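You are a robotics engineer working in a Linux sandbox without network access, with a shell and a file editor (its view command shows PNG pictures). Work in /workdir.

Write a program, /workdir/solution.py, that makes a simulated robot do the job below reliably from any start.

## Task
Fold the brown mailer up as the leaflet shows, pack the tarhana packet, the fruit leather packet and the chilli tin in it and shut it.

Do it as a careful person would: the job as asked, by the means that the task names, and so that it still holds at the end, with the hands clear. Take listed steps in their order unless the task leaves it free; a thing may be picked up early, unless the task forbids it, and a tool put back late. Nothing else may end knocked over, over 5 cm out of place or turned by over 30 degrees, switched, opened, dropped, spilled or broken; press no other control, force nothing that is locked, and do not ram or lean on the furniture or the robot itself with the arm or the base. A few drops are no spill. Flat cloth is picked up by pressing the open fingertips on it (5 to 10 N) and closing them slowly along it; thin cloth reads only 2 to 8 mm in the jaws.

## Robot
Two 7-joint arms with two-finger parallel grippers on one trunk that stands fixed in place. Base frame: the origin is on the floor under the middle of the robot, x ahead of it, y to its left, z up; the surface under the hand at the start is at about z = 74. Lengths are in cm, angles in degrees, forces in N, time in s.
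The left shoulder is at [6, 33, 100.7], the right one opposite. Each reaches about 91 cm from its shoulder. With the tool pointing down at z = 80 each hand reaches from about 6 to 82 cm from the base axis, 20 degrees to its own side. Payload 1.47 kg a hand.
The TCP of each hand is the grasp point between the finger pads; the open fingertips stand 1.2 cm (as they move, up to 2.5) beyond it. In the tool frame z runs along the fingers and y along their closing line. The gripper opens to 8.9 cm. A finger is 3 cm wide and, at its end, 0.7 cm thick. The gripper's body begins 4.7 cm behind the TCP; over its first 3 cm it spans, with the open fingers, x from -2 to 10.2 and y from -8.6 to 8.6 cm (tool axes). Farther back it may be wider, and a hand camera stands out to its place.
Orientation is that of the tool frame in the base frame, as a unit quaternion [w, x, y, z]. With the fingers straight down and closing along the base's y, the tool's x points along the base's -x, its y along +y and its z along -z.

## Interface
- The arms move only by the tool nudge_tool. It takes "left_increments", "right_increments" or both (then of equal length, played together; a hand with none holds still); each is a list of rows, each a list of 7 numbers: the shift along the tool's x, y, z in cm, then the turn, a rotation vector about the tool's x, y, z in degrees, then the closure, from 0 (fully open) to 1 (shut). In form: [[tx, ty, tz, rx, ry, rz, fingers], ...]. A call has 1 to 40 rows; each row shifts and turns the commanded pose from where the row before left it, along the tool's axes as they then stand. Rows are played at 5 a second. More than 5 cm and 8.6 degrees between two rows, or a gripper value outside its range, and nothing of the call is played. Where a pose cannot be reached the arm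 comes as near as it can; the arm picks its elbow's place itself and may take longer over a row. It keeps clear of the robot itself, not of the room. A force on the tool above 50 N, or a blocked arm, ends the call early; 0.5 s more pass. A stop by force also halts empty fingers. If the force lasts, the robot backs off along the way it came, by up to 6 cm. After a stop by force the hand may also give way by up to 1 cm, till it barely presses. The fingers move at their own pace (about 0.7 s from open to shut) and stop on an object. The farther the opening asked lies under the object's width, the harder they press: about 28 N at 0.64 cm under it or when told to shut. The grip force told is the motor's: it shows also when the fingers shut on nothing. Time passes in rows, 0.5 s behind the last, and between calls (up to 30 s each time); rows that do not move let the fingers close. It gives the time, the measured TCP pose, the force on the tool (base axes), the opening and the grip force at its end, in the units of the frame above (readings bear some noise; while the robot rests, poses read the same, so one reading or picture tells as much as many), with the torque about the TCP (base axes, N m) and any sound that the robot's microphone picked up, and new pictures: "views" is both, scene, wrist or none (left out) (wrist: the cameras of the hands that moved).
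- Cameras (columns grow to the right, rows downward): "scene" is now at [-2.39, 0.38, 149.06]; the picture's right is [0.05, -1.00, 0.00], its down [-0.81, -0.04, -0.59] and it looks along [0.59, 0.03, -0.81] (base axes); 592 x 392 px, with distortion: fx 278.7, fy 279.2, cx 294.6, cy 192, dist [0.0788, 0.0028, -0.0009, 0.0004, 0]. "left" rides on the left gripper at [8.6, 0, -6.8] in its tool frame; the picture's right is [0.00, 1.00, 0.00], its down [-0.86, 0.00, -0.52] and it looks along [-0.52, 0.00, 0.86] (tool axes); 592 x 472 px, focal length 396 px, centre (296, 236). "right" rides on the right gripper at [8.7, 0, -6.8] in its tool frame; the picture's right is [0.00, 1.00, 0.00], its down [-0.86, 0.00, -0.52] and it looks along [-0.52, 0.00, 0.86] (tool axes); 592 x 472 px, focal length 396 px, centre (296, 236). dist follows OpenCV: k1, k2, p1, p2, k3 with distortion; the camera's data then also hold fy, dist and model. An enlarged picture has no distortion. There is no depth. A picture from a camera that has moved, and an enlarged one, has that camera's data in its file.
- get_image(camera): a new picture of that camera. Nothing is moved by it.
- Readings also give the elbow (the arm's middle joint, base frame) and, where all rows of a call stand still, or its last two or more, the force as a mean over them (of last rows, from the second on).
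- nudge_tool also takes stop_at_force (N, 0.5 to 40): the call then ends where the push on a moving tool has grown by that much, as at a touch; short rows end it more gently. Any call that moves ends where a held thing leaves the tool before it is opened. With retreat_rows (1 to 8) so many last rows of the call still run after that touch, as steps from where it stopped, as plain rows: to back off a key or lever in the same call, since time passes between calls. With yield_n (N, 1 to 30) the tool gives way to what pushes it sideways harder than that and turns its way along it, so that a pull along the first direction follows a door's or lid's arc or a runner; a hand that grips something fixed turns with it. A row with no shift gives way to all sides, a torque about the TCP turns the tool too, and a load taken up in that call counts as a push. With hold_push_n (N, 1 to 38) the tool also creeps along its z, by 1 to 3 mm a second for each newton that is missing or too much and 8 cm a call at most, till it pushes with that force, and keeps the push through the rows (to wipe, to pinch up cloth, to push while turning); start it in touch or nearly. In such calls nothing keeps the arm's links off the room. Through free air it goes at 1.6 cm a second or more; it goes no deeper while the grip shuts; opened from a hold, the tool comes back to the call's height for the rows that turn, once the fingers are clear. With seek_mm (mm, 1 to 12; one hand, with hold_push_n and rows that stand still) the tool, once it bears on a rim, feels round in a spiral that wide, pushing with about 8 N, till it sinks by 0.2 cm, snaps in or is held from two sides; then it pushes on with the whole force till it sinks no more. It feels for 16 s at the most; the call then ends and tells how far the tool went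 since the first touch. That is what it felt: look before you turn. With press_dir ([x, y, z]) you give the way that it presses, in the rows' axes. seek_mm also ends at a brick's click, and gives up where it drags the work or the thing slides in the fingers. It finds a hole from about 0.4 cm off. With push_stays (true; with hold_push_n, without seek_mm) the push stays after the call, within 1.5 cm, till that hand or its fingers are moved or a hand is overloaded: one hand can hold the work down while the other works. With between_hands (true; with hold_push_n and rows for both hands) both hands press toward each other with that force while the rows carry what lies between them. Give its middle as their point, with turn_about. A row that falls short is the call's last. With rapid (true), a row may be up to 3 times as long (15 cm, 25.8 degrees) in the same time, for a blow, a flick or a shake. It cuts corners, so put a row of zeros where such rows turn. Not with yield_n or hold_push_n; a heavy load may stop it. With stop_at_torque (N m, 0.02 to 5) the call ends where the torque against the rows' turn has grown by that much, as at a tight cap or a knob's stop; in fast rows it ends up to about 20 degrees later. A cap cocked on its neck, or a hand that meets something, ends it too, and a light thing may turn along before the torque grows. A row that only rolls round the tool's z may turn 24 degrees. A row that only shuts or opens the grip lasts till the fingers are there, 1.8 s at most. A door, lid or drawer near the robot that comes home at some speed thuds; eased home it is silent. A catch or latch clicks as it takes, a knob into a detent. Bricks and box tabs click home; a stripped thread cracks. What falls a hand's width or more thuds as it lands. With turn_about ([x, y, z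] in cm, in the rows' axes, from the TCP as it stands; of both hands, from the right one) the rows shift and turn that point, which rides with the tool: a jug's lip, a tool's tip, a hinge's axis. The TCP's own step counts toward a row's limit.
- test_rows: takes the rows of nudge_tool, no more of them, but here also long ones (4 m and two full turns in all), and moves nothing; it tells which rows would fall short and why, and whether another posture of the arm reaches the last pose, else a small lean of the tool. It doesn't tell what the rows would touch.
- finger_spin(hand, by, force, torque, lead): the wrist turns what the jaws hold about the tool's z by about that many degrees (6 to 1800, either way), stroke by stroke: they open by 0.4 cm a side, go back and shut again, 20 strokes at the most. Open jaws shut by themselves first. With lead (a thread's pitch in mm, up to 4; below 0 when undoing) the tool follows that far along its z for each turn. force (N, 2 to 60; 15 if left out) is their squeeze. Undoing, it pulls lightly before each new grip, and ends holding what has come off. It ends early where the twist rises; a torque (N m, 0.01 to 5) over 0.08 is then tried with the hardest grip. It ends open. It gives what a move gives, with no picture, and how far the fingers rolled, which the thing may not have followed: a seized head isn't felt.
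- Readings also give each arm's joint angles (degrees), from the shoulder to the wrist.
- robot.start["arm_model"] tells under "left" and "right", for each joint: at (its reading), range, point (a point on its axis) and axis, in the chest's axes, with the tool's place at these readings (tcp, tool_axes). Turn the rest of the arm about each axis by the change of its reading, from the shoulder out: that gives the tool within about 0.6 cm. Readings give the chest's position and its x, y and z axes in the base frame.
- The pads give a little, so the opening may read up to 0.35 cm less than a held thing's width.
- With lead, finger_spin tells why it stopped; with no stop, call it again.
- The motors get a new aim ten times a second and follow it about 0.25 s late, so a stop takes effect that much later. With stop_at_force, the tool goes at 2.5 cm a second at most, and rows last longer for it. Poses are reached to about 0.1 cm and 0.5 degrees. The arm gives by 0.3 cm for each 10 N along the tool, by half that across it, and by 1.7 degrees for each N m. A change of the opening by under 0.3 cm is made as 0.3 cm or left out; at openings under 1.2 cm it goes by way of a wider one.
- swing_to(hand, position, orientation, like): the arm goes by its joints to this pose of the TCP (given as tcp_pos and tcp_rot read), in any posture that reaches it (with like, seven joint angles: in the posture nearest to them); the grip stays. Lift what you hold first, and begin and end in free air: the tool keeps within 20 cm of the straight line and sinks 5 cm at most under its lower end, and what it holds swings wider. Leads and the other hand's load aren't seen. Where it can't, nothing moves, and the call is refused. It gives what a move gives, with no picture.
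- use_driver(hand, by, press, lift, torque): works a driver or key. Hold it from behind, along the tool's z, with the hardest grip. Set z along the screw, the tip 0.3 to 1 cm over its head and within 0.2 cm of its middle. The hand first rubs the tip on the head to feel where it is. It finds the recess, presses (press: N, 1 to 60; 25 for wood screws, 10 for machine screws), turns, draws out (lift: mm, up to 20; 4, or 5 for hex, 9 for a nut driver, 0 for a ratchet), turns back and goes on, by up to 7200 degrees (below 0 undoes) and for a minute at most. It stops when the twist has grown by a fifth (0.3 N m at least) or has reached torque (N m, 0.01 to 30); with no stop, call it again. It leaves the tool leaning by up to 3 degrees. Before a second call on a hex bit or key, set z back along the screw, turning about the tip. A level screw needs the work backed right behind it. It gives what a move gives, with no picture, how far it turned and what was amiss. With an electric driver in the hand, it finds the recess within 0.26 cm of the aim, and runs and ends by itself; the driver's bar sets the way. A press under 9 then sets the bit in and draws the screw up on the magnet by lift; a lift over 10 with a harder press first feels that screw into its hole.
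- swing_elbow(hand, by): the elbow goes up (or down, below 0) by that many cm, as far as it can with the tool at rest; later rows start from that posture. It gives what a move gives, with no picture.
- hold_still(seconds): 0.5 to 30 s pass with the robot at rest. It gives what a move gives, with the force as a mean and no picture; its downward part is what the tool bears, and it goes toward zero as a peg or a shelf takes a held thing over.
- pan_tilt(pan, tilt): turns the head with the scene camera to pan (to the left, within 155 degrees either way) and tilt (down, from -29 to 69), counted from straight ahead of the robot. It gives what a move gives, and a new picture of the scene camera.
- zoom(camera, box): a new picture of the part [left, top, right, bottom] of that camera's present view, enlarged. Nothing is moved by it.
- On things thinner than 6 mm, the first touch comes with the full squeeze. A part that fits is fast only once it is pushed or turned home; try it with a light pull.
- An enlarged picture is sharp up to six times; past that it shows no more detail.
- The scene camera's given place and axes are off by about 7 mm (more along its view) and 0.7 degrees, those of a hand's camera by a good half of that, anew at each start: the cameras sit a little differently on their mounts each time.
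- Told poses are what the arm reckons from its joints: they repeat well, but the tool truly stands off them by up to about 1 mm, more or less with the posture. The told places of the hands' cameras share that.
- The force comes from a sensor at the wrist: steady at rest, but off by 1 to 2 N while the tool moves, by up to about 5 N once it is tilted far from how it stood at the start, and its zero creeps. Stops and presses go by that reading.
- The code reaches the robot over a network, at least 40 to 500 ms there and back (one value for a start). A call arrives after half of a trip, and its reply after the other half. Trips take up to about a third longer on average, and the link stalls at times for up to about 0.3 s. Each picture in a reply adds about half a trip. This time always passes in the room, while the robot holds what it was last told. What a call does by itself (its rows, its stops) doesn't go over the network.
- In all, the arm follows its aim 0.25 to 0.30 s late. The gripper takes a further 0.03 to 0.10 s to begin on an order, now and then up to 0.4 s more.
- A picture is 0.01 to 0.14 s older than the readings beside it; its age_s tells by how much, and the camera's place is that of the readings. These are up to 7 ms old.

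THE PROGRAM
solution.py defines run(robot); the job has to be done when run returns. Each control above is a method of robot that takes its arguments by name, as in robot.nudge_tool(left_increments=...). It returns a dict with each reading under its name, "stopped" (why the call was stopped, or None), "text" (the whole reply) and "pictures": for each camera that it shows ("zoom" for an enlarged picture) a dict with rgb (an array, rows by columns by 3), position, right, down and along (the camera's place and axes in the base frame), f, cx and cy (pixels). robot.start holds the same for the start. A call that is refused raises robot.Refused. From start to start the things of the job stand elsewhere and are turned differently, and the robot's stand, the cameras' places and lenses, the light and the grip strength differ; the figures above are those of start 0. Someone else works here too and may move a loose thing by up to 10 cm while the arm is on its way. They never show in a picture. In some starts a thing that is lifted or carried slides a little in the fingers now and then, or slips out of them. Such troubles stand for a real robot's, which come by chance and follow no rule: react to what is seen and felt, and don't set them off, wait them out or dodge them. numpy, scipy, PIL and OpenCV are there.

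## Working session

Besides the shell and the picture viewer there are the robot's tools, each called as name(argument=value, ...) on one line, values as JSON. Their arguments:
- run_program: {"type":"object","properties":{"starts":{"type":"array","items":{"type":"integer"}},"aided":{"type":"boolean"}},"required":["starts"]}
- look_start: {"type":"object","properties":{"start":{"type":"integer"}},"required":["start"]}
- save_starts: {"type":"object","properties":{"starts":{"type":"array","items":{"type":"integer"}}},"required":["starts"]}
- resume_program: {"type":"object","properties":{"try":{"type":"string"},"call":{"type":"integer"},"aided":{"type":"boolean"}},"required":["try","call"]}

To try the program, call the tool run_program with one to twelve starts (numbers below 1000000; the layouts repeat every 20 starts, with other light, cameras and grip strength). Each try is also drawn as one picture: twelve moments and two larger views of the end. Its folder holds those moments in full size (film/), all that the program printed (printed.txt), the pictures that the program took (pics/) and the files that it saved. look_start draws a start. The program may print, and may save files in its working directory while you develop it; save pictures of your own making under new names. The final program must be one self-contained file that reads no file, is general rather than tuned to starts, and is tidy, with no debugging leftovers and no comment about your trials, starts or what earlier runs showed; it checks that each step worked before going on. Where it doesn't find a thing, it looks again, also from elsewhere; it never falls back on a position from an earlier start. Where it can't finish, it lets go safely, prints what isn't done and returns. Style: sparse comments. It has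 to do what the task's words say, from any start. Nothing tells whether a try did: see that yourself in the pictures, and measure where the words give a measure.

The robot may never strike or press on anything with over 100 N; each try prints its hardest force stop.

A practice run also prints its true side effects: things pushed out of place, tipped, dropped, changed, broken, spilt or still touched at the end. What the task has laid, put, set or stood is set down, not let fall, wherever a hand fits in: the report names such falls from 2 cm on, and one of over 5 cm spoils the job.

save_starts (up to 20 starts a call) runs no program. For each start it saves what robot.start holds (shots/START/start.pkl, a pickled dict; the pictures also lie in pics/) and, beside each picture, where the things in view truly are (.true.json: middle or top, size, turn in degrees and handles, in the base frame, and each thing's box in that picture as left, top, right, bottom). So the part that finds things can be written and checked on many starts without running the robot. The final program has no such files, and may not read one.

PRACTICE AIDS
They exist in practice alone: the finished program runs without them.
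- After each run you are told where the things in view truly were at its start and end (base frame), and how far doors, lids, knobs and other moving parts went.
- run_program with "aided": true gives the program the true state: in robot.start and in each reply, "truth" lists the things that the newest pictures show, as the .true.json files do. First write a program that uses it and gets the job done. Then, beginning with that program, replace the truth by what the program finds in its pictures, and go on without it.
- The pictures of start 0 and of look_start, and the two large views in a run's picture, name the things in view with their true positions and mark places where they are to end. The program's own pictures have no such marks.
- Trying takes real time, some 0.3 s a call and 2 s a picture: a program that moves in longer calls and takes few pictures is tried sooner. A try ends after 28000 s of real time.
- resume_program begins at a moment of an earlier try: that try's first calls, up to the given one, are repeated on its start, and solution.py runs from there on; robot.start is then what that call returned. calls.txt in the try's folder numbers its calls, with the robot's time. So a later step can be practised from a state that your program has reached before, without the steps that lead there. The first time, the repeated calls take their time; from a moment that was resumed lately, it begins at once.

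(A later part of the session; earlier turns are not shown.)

```bash
cd /workdir && wc -l src/*.py && cat src/g_shut.py
```

```text
  129 src/a_geo.py
  267 src/b_see.py
  187 src/c_arms.py
  273 src/d_bench.py
  163 src/e_open.py
  269 src/f_fold.py
  275 src/g_shut.py
 1563 total


# item, fingertips' height, where it is set down (u, v), where it is to end (u)
PACKING = ((LEATHER, .6, (-2, .3), -5.55), (TIN, 1.3, (2, -2.7), 4.8), (TARHANA, 2., (-.55, .8), -.55))
# lid's angle, flap's angle and the hand's pitch, as the flap is squeezed in behind the front wall
TUCK = ((50, 30, -15), (50, 45, -9), (50, 55, -4), (50, 65, 2), (51, 75, 8), (52, 85, 13), (53, 95, 17), (54, 104, 20),
        (56, 109, 20), (60, 110, 20), (64, 109, 20), (67, 108, 20), (70, 106, 20), (73, 104, 20))


class Packer(Folder):
    def hold_wall(self, hand, v, depth):
        s = SIDE[hand]
        self.hold(hand, self.tip((8.95 * s, v, 6.2), lean(70, -s * X, -Y)), depth)

    def ready_wall(self, hand, v):
        s = SIDE[hand]
        self.ready(hand, self.tip((11 * s, v, 9), lean(70, -s * X, -Y)))

    def find_packed(self, item):
        """Place (u, v) and turn of the item if it is seen in the mailer."""
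        view, body = self.close_up(np.array([self.at(u, v, w) for u in (-10, 10) for v, w in ((-7, 0), (7, 6))])), Packed(item)
        local = (MAP - self.at(0, 0, 0)) @ rot(UP, self.pose[2])
        within = (abs(local[..., 0]) < 8) & (abs(local[..., 1]) < 5)
        state = search(view, body, self.pose + (0, 0, 90), [0] if item.round else range(-90, 90, 5), within)
        if body.evidence(view)[view.cover(body.faces(state)) > 0].mean() > .2:
            return vec(*local[cell(state)][:2], wrap(state[2] - self.pose[2] - 90, 180))

    def carry_in(self, item, tips, u, v):
        """Takes the item over the side wall and sets it down on the mailer's floor; gives the hand."""
        arms = self.arms
        self.seek(item)
        hand = self.pick(item, tips)
        if hand is None:
            self.park(item)
            hand = self.pick(item, tips)
        if hand is None:
            raise Stuck('cannot reach the ' + item.name)

        def held(u, lift):
            return self.tip((u, v, tips + lift), DOWN, arms.gap[hand])

        arms.shift(hand, 3 * UP)
        arms.travel(hand, *held(20 * SIDE[hand], 4))
        self.check_load()
        if self.moved():
            self.locate()
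        arms.move(hand, held(17 * SIDE[hand], 7.2), held(u, 7.2))
        self.check_load()
        if item is TARHANA:
            # It just fits: it comes down over the low packet and shoulders the tin aside.
            arms.move(hand, held(u - .9, 5), held(u - .9, 2.7))
            arms.move(hand, held(u + .3, 2.7), held(u, 2.7), step=.3)
        arms.move(hand, held(u, 1.8))
        self.set_down(held(u, CARD)[0], .4)
        arms.move(hand, self.tip((u, v, 8), DOWN, arms.gap[hand]), step=1.5)
        return hand

    def push(self, hand, item, u, v, goal):
        arms, d, w = self.arms, np.sign(goal - u), item.height - .4
        behind, end = u - d * (item.width / 2 + 1.4), goal - d * (item.width / 2 + .65)
        if abs(behind) > 6:
            return self.drag(hand, item, u, v, goal)
        self.ready_wall(OTHER[hand], -1)
        arms.move(hand, self.tip((behind, v, 8), DOWN), *wait(3), self.tip((behind, v, 5), DOWN))
        arms.move(hand, self.tip((behind, v, w), DOWN), step=.5, stop_at_force=4)
        self.hold_wall(OTHER[hand], -1, .5)
        arms.move(hand, self.tip((end, v, arms.aim[hand][0][2] - TABLE - tip_depth(0)), DOWN), step=.6)
        arms.shift(OTHER[hand], 3 * UP)
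        arms.move(hand, self.tip((end - .5 * d, v, w + .5), DOWN), self.tip((end - .5 * d, v, 8), DOWN))

    def drag(self, hand, item, u, v, goal):
        """Draws an item away from a wall by pressing on its top."""
        at = np.clip(u, -5, 5)
        self.ready_wall(OTHER[hand], -1)
        self.feel_top(hand, item, at, v)
        self.hold_wall(OTHER[hand], -1, .5)
        self.arms.shift(hand, -.2 * UP)
        self.arms.shift(hand, self.way(goal - u, 0, 0), step=.3)
        self.arms.play({h: [(self.arms.aim[h][0] + 5 * UP, None, None)] for h in SIDE})

    def feel_top(self, hand, item, u, v):
        """How much higher the item's top is than if it lay flat on the mailer's floor."""
        top = self.tip((u, v, CARD + item.height), DOWN)
        self.arms.move(hand, self.tip((u, v, 8), DOWN), *wait(2))
        self.arms.touch(hand, top, above=3)
        return self.arms.pose(hand)[0][2] - top[0][2]

    def settle(self, hand, item, u, v):
        """Jogs an item that rests on a neighbour from side to side, until it lies flat."""
        gap = item.width + 1.6
        for by in (.5, .9, None):
            high = self.feel_top(hand, item, u, v)
            self.arms.move(hand, self.tip((u, v, 8), DOWN))
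            if abs(high) < .5:
                return
            if by and high > 0:
                self.arms.move(hand, self.tip((u, v, 8), DOWN, gap), *wait(2))
                if not self.arms.move(hand, self.tip((u, v, 3.4), DOWN, gap), step=.5, stop_at_force=4):
                    self.arms.move(hand, *[self.tip((u + f * (by + .8), v, 3.4), DOWN, gap) for f in (1, -1, 0)], step=.3)
                self.arms.move(hand, self.tip((u, v, 8), DOWN, gap))
        raise Stuck('the %s does not lie flat' % item.name)

    def pack(self, item, tips, spot, goal):
        self.locate()
        place = self.find_packed(item) if self.failures else None
        if place is None:
            hand, (u, v) = self.carry_in(item, tips, *spot), spot
        else:
            hand, (u, v) = 'right' if goal > 0 else 'left', (place[0], min(place[1], 1))
            self.ready(hand, self.tip((u, v, 11), DOWN))
        if abs(goal - u) > .7:
            self.push(hand, item, u, v, goal)
        if item is TARHANA:
            self.settle(hand, item, goal, 0)
        self.arms.move(hand, self.tip((spot[0], -1, 11), DOWN), self.tip((20 * SIDE[hand], -2, 16), DOWN), step=4)
        self.retire(*SIDE)
        self.locate()
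        place = self.find_packed(item)
        if place is None or (abs(place[0] - goal) > 1 and self.failures < 3):
            raise Stuck('the %s is not in its place in the mailer' % item.name)
        del self.items[item]

    def fold_wing(self, hand, top=157):
        """Bends a wing of the standing lid in, while the other hand pinches the lid's top."""
        arms, s, holder, wing = self.arms, SIDE[hand], OTHER[hand], hand + ' wing'
        self.locate(free=['lid'])
        hinge, out, along, _ = panel('flap', self.angles)
        p = hinge - out - 2.5 * s * along
        held = rot(X, bearing(out[[2, 1]]) * -1) @ lean(25, s * X, s * X)
        self.ready(holder, self.tip(p - 10 * held[:, 2], held, 4))
        self.confirm()
        arms.move(holder, self.tip(p - .6 * held[:, 2], held, 4), step=2)
        arms.move(holder, self.tip(p, held), *wait(4))
        self.check_pinch(holder)
        R = lean(60, -s * X, Y)

        def outside(angle, clear=0.):
            key = (-1.3 * np.clip((90 - angle) / 20, -1, 1), 0, 0)
            return bear(wing, {**self.angles, wing: angle}, R, 3.7, .5, key=key, clear=clear)

        first = self.angles[wing]
        start = outside(first, 1.)
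        self.ready(hand, self.tip(start + vec(7 * s, 0, 3), R))
        arms.move(hand, self.tip(start + vec(4 * s, 0, 1), R), self.tip(start, R), step=2.5)
        arms.move(hand, *[self.tip(outside(a), R) for a in (*np.arange(first, top, 10), top)], *wait(2), step=1)
        arms.rest(4)
        arms.move(hand, *[self.tip(outside(a), R) for a in np.arange(top, 69, -10)], step=1.5)
        arms.shift(hand, self.way(8 * s, 0, 2))
        arms.move(holder, self.tip(p - .4 * held[:, 2], held, 3), *wait(3), self.tip(p - 10 * held[:, 2], held, 3))
        self.retire(*SIDE)
        self.locate(*({wing: angle} for angle in (90, 70, 55, 30, 0)))
        if self.angles[wing] < 80:
            raise Stuck('the %s still stands out' % wing)

    def crease_flap(self):
        """Turns the flap down in a pinch. It is left springy, for its spring keeps the lid shut."""
        arms = self.arms
        self.locate({'flap': 0}, {'flap': 58}, free=['lid'])
        if self.angles['flap']:
            return

        def pinch(lid, flap, out=1.6, gap=0.):
            hinge, e, along, _ = panel('flap', {**self.angles, 'lid': lid, 'flap': flap})
            return self.tip(hinge + out * e + along, orient(-e, -along), gap)

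        lid = self.angles['lid']
        self.ready('right', pinch(lid, 0, 9, 4))
        self.ready_wall('left', 3)
        self.confirm()
        self.hold_wall('left', 3, .7)
        arms.move('right', pinch(lid, 0, 2.1, 4), step=2)
        arms.move('right', pinch(lid, 0), *wait(4))
        self.check_pinch('right')
        arms.move('right', *[pinch(lid + (-44 - lid) * f, 110 * f) for f in np.linspace(0, 1, 23)], step=1.5)
        arms.rest(3.5)
        arms.move('right', *[pinch(k - 44, 110 - .68 * k) for k in range(4, 66, 5)], *wait(5), pinch(14, 66),
                  pinch(10, 66, 2.2, 4), *wait(3), pinch(10, 66, 7, 4))
        arms.move('right', self.tip((14, -4, 23), lean(30, Y, -X), 4), step=4)
        arms.shift('left', self.way(-4, 0, 3))
        self.retire(*SIDE)
        self.locate({'flap': 58}, {'flap': 0}, free=['lid'])
        if not self.angles['flap']:
            raise Stuck('the flap still stands straight')

    def measure_lid(self):
        states = [(90, 90), (82, 98), (74, 100)] + [(lid, 58) for lid in range(-5, 66, 5)]
        self.locate({}, *({'lid': lid, 'flap': flap} for lid, flap in states), side='right')

    def close_lid(self):
        """Straddles lid and flap, squeezes the flap in behind the front wall and presses the lid home."""
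        arms = self.arms

        def axes(pitch):
            R = rot(X, pitch) @ lean(0, Y, -X)
            return R, R[:, 1] * np.sign(R[1, 1])

        def on_lid(lid, out, gap, pitch=0):
            (hinge, e, _, normal), (R, back) = panel('lid', {**self.angles, 'lid': lid}), axes(pitch)
            return self.tip(hinge + out * e - CARD / 2 * normal - back * gap / 2 + X, R, gap)

        def astride(lid, flap, pitch):
            angles = {**self.angles, 'lid': lid, 'flap': flap}
            (hinge, _, _, normal), (R, back) = panel('lid', angles), axes(pitch)
            fold, e, _, inside = panel('flap', angles)
            p = fold + 3.8 * e - CARD / 2 * inside
            gap = ((p - hinge) @ normal + CARD / 2) / -(back @ normal)
            return self.tip(p + back * gap / 2 + X, R, gap)

        if self.failures:
            self.measure_lid()
        lid = self.angles['lid']
        if lid > 85:
            return
        tilt = [on_lid(a, 9 + .026 * a, 8.8, -.3 * a) for a in np.linspace(min(lid - 4, 45), 50, 11)]
        p, R, gap = tilt[0]
        self.ready('right', (p + self.way(0, 1, 10), R, gap))
        self.ready_wall('left', 3)
        self.confirm()
        self.hold_wall('left', 3, .7)
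        if lid < 70:
            arms.move('right', (p + self.way(0, 1, 0), R, gap))
            arms.move('right', *tilt, *wait(2), step=1)
            arms.move('right', *[astride(*a) for a in TUCK[:-1]], *wait(2), step=.5)
            if arms.force('right')[2] > 12:
                raise Stuck('the flap has caught on the front wall')
            arms.move('right', astride(*TUCK[-1]), *wait(2), on_lid(76, 7.5, 8, 12), step=.5)
        arms.move('right', on_lid(max(80, lid - 8), 8.5, 8, 5), on_lid(84, 9, 8), on_lid(87, 9, 8), step=.7)
        arms.move('right', on_lid(96, 9, 8), step=.2, stop_at_force=12)
        arms.rest(8)
        arms.shift('right', 10 * UP)
        arms.shift('left', self.way(-4, 0, 3))
        self.retire(*SIDE)
        self.angles.update(lid=90, flap=90)
        self.measure_lid()
        if self.angles['lid'] < 85:
            raise Stuck('the lid has come open again')

    def steps(self):
        return [
            ('look over the table', self.survey),
            ('make room', self.clear_table),
            ('fold up the front wall', self.raise_front),
            ('fold up the back wall', self.raise_back),
            ('set the back wall square', self.set_back),
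            *(('fold in the %s ears' % hand, partial(self.fold_ears, hand)) for hand in ('left', 'right')),
            *(('roll in the %s wall' % hand, partial(self.fold_side, hand)) for hand in ('right', 'left')),
            *(('pack the ' + entry[0].name, partial(self.pack, *entry)) for entry in PACKING),
            *(('fold the %s wing' % hand, partial(self.fold_wing, hand)) for hand in ('right', 'left')),
            ('fold the flap', self.crease_flap),
            ('shut the lid', self.close_lid),
        ]

    def attempt(self, step, tries=5):
        """Runs a step; after a failure it lets go and starts that step afresh. Tells whether it worked."""
        for self.failures in range(tries):
            try:
                step()
                return True
            except (Stuck, self.robot.Refused) as trouble:
                print('Trouble:', trouble)
            try:
                self.let_go()
            except (Stuck, self.robot.Refused) as trouble:
                print('Trouble while letting go:', trouble)
        return False


def run(robot):
    job = Packer(robot)
    steps = job.steps()
    for done, (_, step) in enumerate(steps):
        if not job.attempt(step):
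            print('Not done:', ', '.join(words for words, _ in steps[done:]))
            return
    print('The mailer is folded, packed and shut.')
```

```bash
cd /workdir && cat src/a_geo.py src/c_arms.py src/d_bench.py
```

```text
"""Folds the roll-end mailer, packs it and shuts it."""
import re
from functools import partial

import cv2
import numpy as np
from scipy.optimize import least_squares
from scipy.spatial.transform import Rotation

TABLE = 74.0
CARD = 0.3
SIDE = {'left': -1, 'right': 1}
OTHER = {'left': 'right', 'right': 'left'}
X, Y, UP = np.eye(3)


class Stuck(Exception):
    pass


def vec(*values):
    return np.array(values, float)


def unit(v):
    return np.asarray(v, float) / np.linalg.norm(v)


def wrap(angle, period=360):
    return (angle + period / 2) % period - period / 2


def bearing(v):
    return np.degrees(np.arctan2(v[1], v[0]))


def rot(axis, angle):
    return cv2.Rodrigues(unit(axis) * np.radians(angle))[0]


def turn_between(R, S):
    return np.degrees(Rotation.from_matrix(R.T @ S).as_rotvec())


def orient(z, x):
    z = unit(z)
    x = unit(x - z * (x @ z))
    return np.column_stack([x, np.cross(z, x), z])


def lean(angle, way, camera):
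    """Fingers down, their tips leading by `angle` along the level direction `way`."""
    a = np.radians(angle)
    return orient(np.sin(a) * unit(way) - np.cos(a) * UP, camera)


def placed(pose):
    return rot(UP, pose[2]), vec(pose[0], pose[1], TABLE)


# The mailer's own frame: u to its right, v toward the lid, w up; a pose is (x, y, direction of u).
def whole(half):
    return half + [(-u, v) for u, v in half[::-1]]


def blank_panels():
    """name: (parent, middle of the hinge, way out from it, length, half width, outline)"""
    ear = [(9, 6.35), (14.75, 6.35), (14.75, 9.95), (12.3, 11.25), (9, 11.5)]
    panels = {
        'base': (None, (0, 0), (0, 1), 6.15, 9.32, whole([(9.32, -6.15), (9.32, 6.15)])),
        'front': ('base', (0, -6.15), (0, -1), 5.47, 9.0, whole([(0, -10.5), (1.1, -11.62), (9, -11.62), (9, -6.15)])),
        'back': ('base', (0, 6.15), (0, 1), 5.47, 9.0, whole([(9, 6.15), (9, 11.64)])),
        'lid': ('back', (0, 11.64), (0, 1), 11.97, 8.19, whole([(8.19, 11.64), (8.19, 23.61)])),
        'flap': ('lid', (0, 23.61), (0, 1), 4.8, 8.0,
                 whole([(7.7, 23.61), (7.7, 26.45), (7.43, 27.45), (6.7, 28.18), (5.7, 28.45)])),
    }
    sided = {
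        'front ear': ('front', (9, -8.95), 5.7, 2.6, [(u, -v) for u, v in ear]),
        'back ear': ('back', (9, 8.95), 5.7, 2.6, ear),
        'outer': ('base', (9.32, 0), 5.51, 6.1, [(9.32, -6.2), (14.83, -6.2), (14.83, 6.2), (9.32, 6.2)]),
        'top': ('outer', (14.83, 0), .69, 6.0, [(14.83, -6), (15.52, -6), (15.52, 6), (14.83, 6)]),
        'inner': ('top', (15.52, 0), 5.43, 5.85,
                  [(15.52, -6), (20.95, -5.7), (20.95, -4.35), (21.2, -4.3), (21.2, -2), (20.95, -1.95),
                   (20.95, 1.95), (21.2, 2), (21.2, 4.3), (20.95, 4.35), (20.95, 5.7), (15.52, 6)]),
        'wing': ('lid', (8.19, 17.6), 4.6, 5.7,
                 [(8.19, 11.7), (10, 12.7), (11, 14), (12.85, 16.9), (12.85, 21.5), (8.19, 23.1)]),
    }
    for hand, s in SIDE.items():
        for name, (parent, (u, v), length, half, outline) in sided.items():
            parent = hand + ' ' + parent if parent in sided else parent
            panels[hand + ' ' + name] = (parent, (s * u, v), (s, 0), length, half, [(s * a, b) for a, b in outline])
    return panels


PANELS = blank_panels()


def folded(angles):
    """Rotation and shift that take each panel from the flat blank to its folded place."""
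    moves = {None: (np.eye(3), np.zeros(3))}
    for name, (parent, at, way, *_) in PANELS.items():
        R, t = moves[parent]
        if angles.get(name):
            p = vec(*at, CARD / 2)
            S = rot((way[1], -way[0], 0), angles[name])
            R, t = R @ S, R @ (p - S @ p) + t
        moves[name] = R, t
    return moves


def panel(name, angles):
    """Middle of the hinge, way out from it, way along it, normal of the inner face."""
    R, t = folded(angles)[name]
    at, way = PANELS[name][1:3]
    return R @ vec(*at, CARD / 2) + t, R @ vec(*way, 0), R @ vec(abs(way[1]), abs(way[0]), 0), R @ UP


def rim(outline, spacing=.5):
    """Points round a flat outline, with their outward normals."""
    a = np.array(outline, float)
    b = np.roll(a, -1, 0)
    sign = np.sign((a[:, 0] * b[:, 1] - a[:, 1] * b[:, 0]).sum())
    points, normals = [], []
    for p, q in zip(a, b):
        n = int(np.linalg.norm(q - p) / spacing)
        for f in (np.arange(n) + .5) / max(n, 1):
            points.append([*(p + f * (q - p)), 0])
            normals.append(sign * unit([q[1] - p[1], p[0] - q[0], 0]))
    return np.array(points), np.array(normals)


WIDE = 8.9


def tip_depth(gap):
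    """How far the fingertips stand beyond the TCP at this opening."""
    return np.sqrt(5.5 ** 2 - (gap / 2 - .89) ** 2) - 3


def shoulder(hand):
    return vec(6, -33 * SIDE[hand], TABLE)


def wait(rows):
    return [(None, None, None)] * rows


def grip(gap, rows=4):
    return [(None, None, gap)] + wait(rows)


class Arms:
    """Moves the hands through way points (TCP, tool axes, opening); None keeps a part as it is."""

    def __init__(self, robot):
        self.robot, self.read, self.clicks = robot, dict(robot.start), 0
        self.gap = {hand: min(self.opening(hand), WIDE) for hand in SIDE}
        self.sync()

    def note(self, reply):
        self.read.update(reply)
        self.clicks += str(reply.get('heard')).count('click')
        return reply

    def pose(self, hand):
        w, x, y, z = self.read[hand + '_tcp_rot']
        return vec(*self.read[hand + '_tcp_pos']), Rotation.from_quat([x, y, z, w]).as_matrix()

    def opening(self, hand):
        return self.read[hand + '_opening']

    def force(self, hand):
        return vec(*self.read[hand + '_ft_force'])

    def joints(self, hand):
        return vec(*self.read[hand + '_joint angles'])

    def sync(self):
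        self.aim = {hand: self.pose(hand) for hand in SIDE}

    def steps(self, hand, way, step, turn):
        (p, R), gap, out = self.aim[hand], self.gap[hand], []
        for point in way:
            q, S, g = (old if new is None else new for old, new in zip((p, R, gap), point))
            r = turn_between(R, S)
            n = max(1, int(np.ceil(max(np.linalg.norm(q - p) / step, np.linalg.norm(r) / turn) - 1e-6)))
            out += [(p + (q - p) * f, R @ cv2.Rodrigues(np.radians(r * f))[0], gap + (g - gap) * f)
                    for f in np.arange(1, n + 1) / n]
            p, R, gap = q, S, g
        return out

    def play(self, ways, step=3., turn=8., spare=3, **options):
        """Runs the ways of one or both hands; gives the reason if a force stopped them."""
        paths = {hand: self.steps(hand, way, step, turn) for hand, way in ways.items()}
        count = max(map(len, paths.values()))
        for first in range(0, count, 40):
            rows, last = {}, min(first + 40, count) - 1
            for hand, path in paths.items():
                rows[hand + '_increments'] = []
                for k in range(first, last + 1):
                    (p, R), (q, S, gap) = self.aim[hand], path[min(k, len(path) - 1)]
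                    closure = np.clip(1 - gap / WIDE, 0, 1)
                    rows[hand + '_increments'].append([*map(float, (*(R.T @ (q - p)), *turn_between(R, S), closure))])
                    self.aim[hand], self.gap[hand] = (q, S), gap
            aims = {hand: [(*self.aim[hand], None)] for hand in SIDE}
            stopped = self.note(self.robot.nudge_tool(**rows, **options))['stopped']
            short = [hand for hand in paths if self.lags(hand)]
            if stopped:
                self.sync()
                row = re.search(r'row (\d+)', stopped)
                last = min(last, first + int(row.group(1)) - 1) if row else last
                self.gap.update({hand: path[min(last, len(path) - 1)][2] for hand, path in paths.items()})
                if 'left the tool' not in stopped or not spare:
                    return stopped
            elif short:
                self.aim.update({hand: self.pose(hand) for hand in short})
                if not spare:
                    raise Stuck('the %s hand fell short of its way' % short[0])
            if stopped or short:
                aims.update({hand: path[min(last, len(path) - 1):] for hand, path in paths.items()})
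                return self.play(aims, min(step, 1.5) + .01, turn, spare - 1, **options)

    def lags(self, hand):
        """Whether the hand stands farther from its aim than the arm's give explains."""
        (p, R), (q, S) = self.aim[hand], self.pose(hand)
        return (np.linalg.norm(p - q) > .7 + np.linalg.norm(self.force(hand)) / 18
                or np.linalg.norm(turn_between(R, S)) > 6)

    def move(self, hand, *way, **options):
        stopped = self.play({hand: way}, **options)
        if stopped and 'stop_at_force' not in options:
            raise Stuck('the %s hand stopped: %s' % (hand, stopped))
        return stopped

    def shift(self, hand, by, rows=0, **options):
        return self.move(hand, (self.aim[hand][0] + by, None, None), *wait(rows), **options)

    def rest(self, seconds):
        self.note(self.robot.hold_still(seconds=seconds))

    def chain(self, hand, angles):
        model, R, t = self.robot.start['arm_model'][hand], np.eye(3), vec(*self.robot.start['chest position'])
        points, axes = [], []
        for angle, at, point, axis in zip(angles, model['at'], np.array(model['point']), np.array(model['axis'])):
            points.append(R @ point + t)
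            axes.append(R @ axis)
            S = rot(axis, angle - at)
            R, t = R @ S, R @ (point - S @ point) + t
        return R @ model['tcp'] + t, R @ np.array(model['tool_axes']).T, np.array(points), np.array(axes)

    def posture(self, hand, p, R, rolls=(-120, 0, 120)):
        """Joint angles, with the elbow up and clear of their limits, that reach this pose; else None."""
        low, high = np.array(self.robot.start['arm_model'][hand]['range'], float).T
        high[3] -= 6
        best = None
        for twist in (0, 60, -60):
            for roll in rolls:
                q = vec(30, 10, 0, 115, twist, 60, roll)
                for _ in range(40):
                    t, S, points, axes = self.chain(hand, q)
                    error = np.r_[(p - t) / 20, cv2.Rodrigues(R @ S.T)[0].ravel()]
                    if abs(error).max() < 2e-3:
                        cost = 3 * (q[6] / 175) ** 4 + (q[4] / 120) ** 2 + (q[5] < 0)
                        best = (cost, q) if best is None or cost < best[0] else best
                        break
                    J = np.vstack([np.cross(axes, t - points).T / 20, axes.T])
                    J[:, 2] = 0
                    d = J.T @ np.linalg.solve(J @ J.T + 1e-3 * np.eye(6), error)
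                    q = np.clip(q + np.degrees(d) * min(1, .5 / (abs(d).max() + 1e-9)), low + 2, high - 2)
            if best and best[0] < .7:
                break

    def swing(self, hand, p, R, angles=None):
        angles = self.posture(hand, p, R) if angles is None else angles
        x, y, z, w = map(float, Rotation.from_matrix(R).as_quat())
        like = {} if angles is None else {'like': [float(a) for a in angles]}
        reply = self.note(self.robot.swing_to(hand=hand, position=[float(c) for c in p], orientation=[w, x, y, z], **like))
        self.sync()
        if reply['stopped']:
            raise Stuck('the %s hand stopped: %s' % (hand, reply['stopped']))

    def rise(self, hand, height):
        p = self.aim[hand][0]
        if p[2] < TABLE + height - .5:
            self.move(hand, (vec(p[0], p[1], TABLE + height), None, None), step=4.5)

    def ready(self, hand, point, via):
        """Takes up the posture for a way point at `via`, well above the work, and goes there."""
        p, R, gap = point
        here = self.aim[hand][0]
        self.move(hand, (.6 * vec(here[0], here[1], max(here[2], via[2] - 6)) + .4 * via, None, gap),
                  (via, None, gap), step=4.5)
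        goal = self.posture(hand, p, R)
        if goal is None:
            raise Stuck('the %s hand cannot reach the work' % hand)
        self.swing(hand, via, R, self.posture(hand, via, R, [goal[6]]))
        self.move(hand, point, step=4.5)

    def travel(self, hand, p, R, gap=None):
        """A straight move that rolls the hand the way round that its last joint allows."""
        goal = self.posture(hand, p, R)
        if goal is None:
            raise Stuck('the %s hand cannot reach the work' % hand)
        p0, R0 = self.aim[hand]
        wanted = (goal[6] - self.joints(hand)[6]) * SIDE[hand]
        roll = wanted + wrap(bearing(R0.T @ R[:, 0]) - wanted)
        rest = np.radians(turn_between(R0 @ rot(UP, roll), R))
        self.move(hand, *[(p0 + (p - p0) * f, R0 @ rot(UP, roll * f) @ cv2.Rodrigues(rest * f)[0], gap)
                          for f in np.arange(1, 7) / 6], step=4.5, turn=8.4)

    def touch(self, hand, point, force=2.5, above=1., below=.6):
        """Comes down on a way point until something is felt; tells whether it was."""
        p, R, gap = point
        self.move(hand, (p + UP * above, R, gap))
        return bool(self.move(hand, (p - UP * below, R, gap), step=.3, stop_at_force=force))


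def finger_points(gap):
    """Points on both fingers, from the middle of their tips, in tool axes."""
    points = []
    for h in np.r_[0, .09, np.arange(.3, 6.5, .1)]:
        x, y = np.interp(h, [0, .09, .3], [1.25, 1.46, 1.55]), np.interp(h, [0, .9, 6.5], [.45, 1.3, 4.4])
        section = [(a, b) for a in np.linspace(-x, x, 9) for b in (0, y)]
        section += [(a, b) for a in (-x, x) for b in np.linspace(0, y, 5)[1:-1]]
        points += [(a, s * (gap / 2 + b), -h) for a, b in section for s in (-1, 1)]
    return np.array(points)


def bear(name, angles, R, out, along=0., gap=0., key=(0, 0, 0), clear=0., finger=0, length=None):
    """Where the tips' middle goes for the fingers to touch a panel's outer face, with the tool point `key`
    lying `out` from the hinge and `along` it. `finger` (+1, -1) counts only that one."""
    hinge, e, side, normal = panel(name, angles)
    points = finger_points(gap)
    points = (points[points[:, 1] * finger >= 0] - key) @ R.T
    over = (out + points @ e < (length or PANELS[name][3])) & (abs(along + points @ side) < PANELS[name][4])
    depth = (points[over] @ normal).max() + CARD / 2 + clear
    return hinge + out * e + along * side - depth * normal - R @ key


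class Bench:
    """What is known of the table, the mailer and the items, and the ways to look again."""

    def __init__(self, robot):
        self.robot, self.arms = robot, Arms(robot)
        self.mounts = {camera: np.zeros(6) for camera in ('scene', 'left', 'right')}
        self.pose, self.angles, self.items = None, dict.fromkeys(PANELS, 0.), {}
        self.scene = self.edge = self.room = self.load = None
        self.failures = 0

    def at(self, *point):
        M, c = placed(self.pose)
        return c + M @ vec(*point)

    def way(self, *by):
        return rot(UP, self.pose[2]) @ vec(*by)

    def tip(self, point, R, gap=0., key=(0, 0, 0)):
        """Way point for the tips' middle (plus `key`, in tool axes), given in the mailer's frame."""
        S = rot(UP, self.pose[2]) @ R
        return self.at(*point) - S @ (UP * tip_depth(gap) + key), S, gap

    def post(self, hand):
        return vec(np.clip(self.pose[0] - 3, 40, 52), self.pose[1] - 24 * SIDE[hand], TABLE + 26)

    def ready(self, hand, point):
        self.arms.ready(hand, point, self.post(hand))

    def retire(self, *hands):
        for hand in hands:
            here, post = self.arms.aim[hand][0], self.post(hand)
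            self.arms.move(hand, (.6 * vec(*here[:2], max(here[2], post[2] - 6)) + .4 * post, None, None),
                           (post, None, None), step=4.5)

    def hold(self, hand, point, depth):
        """Presses the work down. A later swing or force stop of either hand takes the push away."""
        if not self.arms.touch(hand, point):
            raise Stuck('found nothing to hold down')
        self.arms.shift(hand, -depth * UP, 2)

    def let_go(self):
        """Puts back what is carried, loosens the fingers and draws both hands back the way they point."""
        arms = self.arms
        arms.sync()
        if self.load:
            self.put_back(*self.load)
        for hand in sorted(SIDE, key=lambda hand: -arms.opening(hand)):
            p, R = arms.aim[hand]
            if p[2] < TABLE + 21:
                gap = min(arms.opening(hand) + 2, WIDE) if arms.opening(hand) > .15 else 0
                arms.move(hand, (p - .3 * R[:, 2], R, gap), *wait(3))
                arms.move(hand, (p - 8 * R[:, 2] + UP, R, gap), step=.5, stop_at_force=15)
            arms.rise(hand, 24)
        if self.pose is not None:
            self.retire(*SIDE)

    def stand_aside(self):
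        for hand, s in SIDE.items():
            self.arms.rise(hand, 26)
            self.arms.swing(hand, vec(28, -52 * s, TABLE + 28), lean(0, X, X))

    def view(self, camera):
        view = View(self.robot.get_image(camera=camera)['pictures'][camera], camera, self.mounts)
        if camera == 'scene':
            self.scene = view
        return view

    def close_up(self, points):
        pixels = self.scene.pixel(points)
        middle, (height, width) = (pixels.min(0) + pixels.max(0)) / 2, self.scene.size
        half = vec(width, height) / 2 * np.clip(((np.ptp(pixels, axis=0) + 16) / (width, height)).max(), .17, 1)
        middle = np.clip(middle, half, vec(width, height) - half)
        box = [int(c) for c in (*(middle - half), *(middle + half))]
        return View(self.robot.zoom(camera='scene', box=box)['pictures']['zoom'], 'scene', self.mounts)

    def glances(self):
        """Views of the whole table: first as the head stands, then with it turned, then from the hands."""
        yield self.view('scene')
        self.stand_aside()
        for pan in (0, 25, -25, 0):
            self.robot.pan_tilt(pan=pan, tilt=52)
            yield self.view('scene')
        for hand, s in SIDE.items():
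            for y in (45, 20):
                self.arms.swing(hand, vec(45, -y * s, TABLE + 32), lean(10, X, -X + .5 * s * Y))
                yield self.view(hand)
            self.stand_aside()

    def side_view(self, hand):
        s = SIDE[hand]
        self.ready(hand, self.tip((20 * s, 2, 22), lean(20, -s * X, Y), WIDE))
        self.arms.rest(.5)
        return self.view(hand)

    def locate(self, *options, free=(), side=None):
        """Finds the mailer, tells which of the options (sets of fold angles) it shows and measures the free ones."""
        options = [{**self.angles, **option} for option in options or [{}]]
        beside = [self.side_view(side)] if side else []
        pose, angles, glances = self.pose, options[0], self.glances()
        while True:
            if pose is not None:
                view = self.close_up(np.vstack([face for option in options for face in Mailer(option).faces(pose)]))
                angles = judge([view] + beside, pose, options)
                state, share = fit(Mailer(angles, free), [*pose, *(angles[name] for name in free)], [view],
                                   [2, 2, 5] + [15] * len(free), (2.5, 1.2, .6, .35))
                if share > .6:
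                    break
            view = next(glances, None)
            if view is None:
                raise Stuck('cannot find the mailer')
            pose = search(view, Mailer(angles), vec(55, 0, 0) if pose is None else pose, range(-180, 180, 5))
            pose = search(view, Mailer(angles), pose, range(-4, 5, 2))
        self.pose = state[:3]
        self.angles = {**judge([view] + beside, self.pose, options), **dict(zip(free, state[3:]))}

    def moved(self):
        """Whether bare table shows where the mailer should be."""
        view = self.view('scene')
        inside = cv2.erode(view.cover(Mailer(self.angles).faces(self.pose)), np.ones((5, 5))) > 0
        return view.table[inside].mean() > .025

    def confirm(self):
        if self.moved():
            raise Stuck('the mailer is no longer where it was')

    def calibrate(self):
        """Fits the flat blank in the head's view and in two of each hand, which tells how the cameras sit."""
        body, middle = Mailer(), self.at(0, 5.5, 0)
        views = [self.close_up(np.vstack(body.faces(self.pose)))]
        for hand, s in SIDE.items():
            for camera, off in ((-X + .3 * s * Y, vec(-12, -5 * s, 0)), (-s * Y, vec(-2, -15 * s, 0))):
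                p = middle + off - shoulder(hand)
                p = shoulder(hand) + p * min(1, 62 / np.linalg.norm(p)) + 24 * UP
                self.arms.swing(hand, p, lean(0, X, camera))
                self.arms.rest(.5)
                views.append(self.view(hand))
            self.arms.swing(hand, vec(28, -52 * s, TABLE + 28), lean(0, X, X))
        pose, share = fit(body, self.pose, views, [5, 5, 10], (4, 2, 1, .5, .3), calibrate=True)
        if share > .5:
            self.pose = pose
        return share > .5

    def on_table(self):
        return (MAP[..., 0] > self.edge) & (MAP[..., 0] < self.edge + 60) & (abs(MAP[..., 1]) < 70)

    def seek(self, item):
        for view in self.glances():
            state = find_item(view, item, (55, 0), self.on_table())
            if state is not None:
                self.items[item] = state
                return
        raise Stuck('cannot find the ' + item.name)

    def survey(self):
        self.stand_aside()
        self.robot.pan_tilt(pan=0, tilt=52)
        for _ in range(3):
            self.locate()
            if self.calibrate():
                break
        else:
            raise Stuck('the cameras do not agree on the blank')
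        view = self.view('scene')
        top = view.plan(view.table) > .5
        self.edge = MAP[np.argmax(top[:, abs(MAP[0, :, 1]) < 50].mean(1) > .3), 0, 0] + 1
        for item in ITEMS:
            self.seek(item)
        loose = view.cover(Mailer().faces(self.pose) + [f for item in ITEMS for f in item.faces(self.items[item])])
        free = (top | (view.plan(cv2.dilate(loose, np.ones((7, 7)))) > .5) | (MAP[..., 0] < self.edge + 2))
        free = cv2.morphologyEx(free.astype(np.uint8), cv2.MORPH_CLOSE, np.ones((7, 7)))
        self.room = cv2.distanceTransform(free, cv2.DIST_L2, 5) * CELL

    # Picking up and setting down

    def grasps(self, item, hand, leans):
        """Tool axes that take the item across its width, the most upright and easiest first."""
        x, y, yaw = self.items[item]
        reach = vec(x, y, TABLE) - shoulder(hand)
        if item.round:
            yaw = bearing(reach)
        options = []
        for turn in (0, 180):
            upright = lean(0, X, rot(UP, yaw + turn) @ X)
            for pitch, tilt in leans:
                R = upright @ rot(Y, pitch) @ rot(X, tilt)
                if R[:, 2] @ reach > -1e-6:
                    options.append((pitch + 2.5 * abs(tilt) + abs(wrap(yaw + turn - bearing(reach))) / 200, R))
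        return [R for _, R in sorted(options, key=lambda option: option[0])]

    def pick(self, item, tips, leans=((0, 0),)):
        """Takes the item with the fingertips `tips` above the table, looking again on the way; gives the hand."""
        arms, squeeze = self.arms, item.width - .25
        for _ in range(8):
            state = self.items[item]
            hand = 'left' if state[1] > 0 else 'right'
            for R in self.grasps(item, hand, leans):
                lowest = tips + 1.3 * abs(R[2, 0]) + squeeze / 2 * abs(R[2, 1])
                p = vec(*state[:2], TABLE + lowest) - R[:, 2] * tip_depth(squeeze)
                hover = p - 9 * R[:, 2]
                if all(arms.posture(hand, q, R) is not None for q in (p + R[:, 2], hover)):
                    break
            else:
                return None
            if np.linalg.norm(arms.aim[hand][0] - hover) > 14 or R[:, 0] @ arms.aim[hand][1][:, 0] < .5:
                arms.rise(hand, 22)
                via = hover + 12 * UP - 8 * unit(hover - shoulder(hand))
                arms.swing(hand, via, R, arms.posture(hand, via, R, [arms.posture(hand, p, R)[6]]))
            arms.move(hand, (hover, R, WIDE), *wait(1), step=4.5)
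            near = np.linalg.norm(MAP[..., :2] - state[:2], axis=2) < 18
            seen = find_item(self.view(hand), item, state, near)
            if seen is None:
                self.seek(item)
                continue
            self.items[item] = seen
            turn = 0 if item.round else wrap(seen[2] - state[2], 180)
            if np.linalg.norm(seen[:2] - state[:2]) > 1.5 or abs(turn) > 12:
                continue
            T = rot(UP, turn)
            p, R = vec(*seen[:2], 0) + T @ (p - vec(*state[:2], 0)), T @ R
            arms.move(hand, (p - 4.5 * R[:, 2], R, item.width + 2.4))
            if not arms.move(hand, (p, R, None), step=.5, stop_at_force=5):
                arms.move(hand, *grip(item.width + .5, 1), *grip(squeeze, 3))
                if self.holds(hand) and abs(arms.opening(hand) - item.width) < .5:
                    self.load = hand, item, p, R
                    return hand
            arms.move(hand, *grip(item.width + 2.4, 3), (hover, None, None))
        raise Stuck('cannot get hold of the ' + item.name)

    def holds(self, hand):
        return self.arms.read[hand + '_gripper_force'] > 2

    def check_load(self):
        hand, item, *_ = self.load
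        if not self.holds(hand):
            raise Stuck('the %s slipped out of the fingers' % item.name)

    def set_down(self, p, margin):
        """Lowers the held item until it stands, the TCP near p, and lets go."""
        hand, item, *_ = self.load
        self.arms.move(hand, (p - .4 * UP, None, None), step=.4, stop_at_force=3)
        self.arms.move(hand, *grip(item.width + margin, 3))
        self.load = None

    def put_back(self, hand, item, p, R):
        if self.holds(hand):
            self.arms.rise(hand, p[2] - TABLE + 7.2)
            self.arms.travel(hand, p + 7.2 * UP, R)
            self.set_down(p, 2.4)
        self.load = None
```

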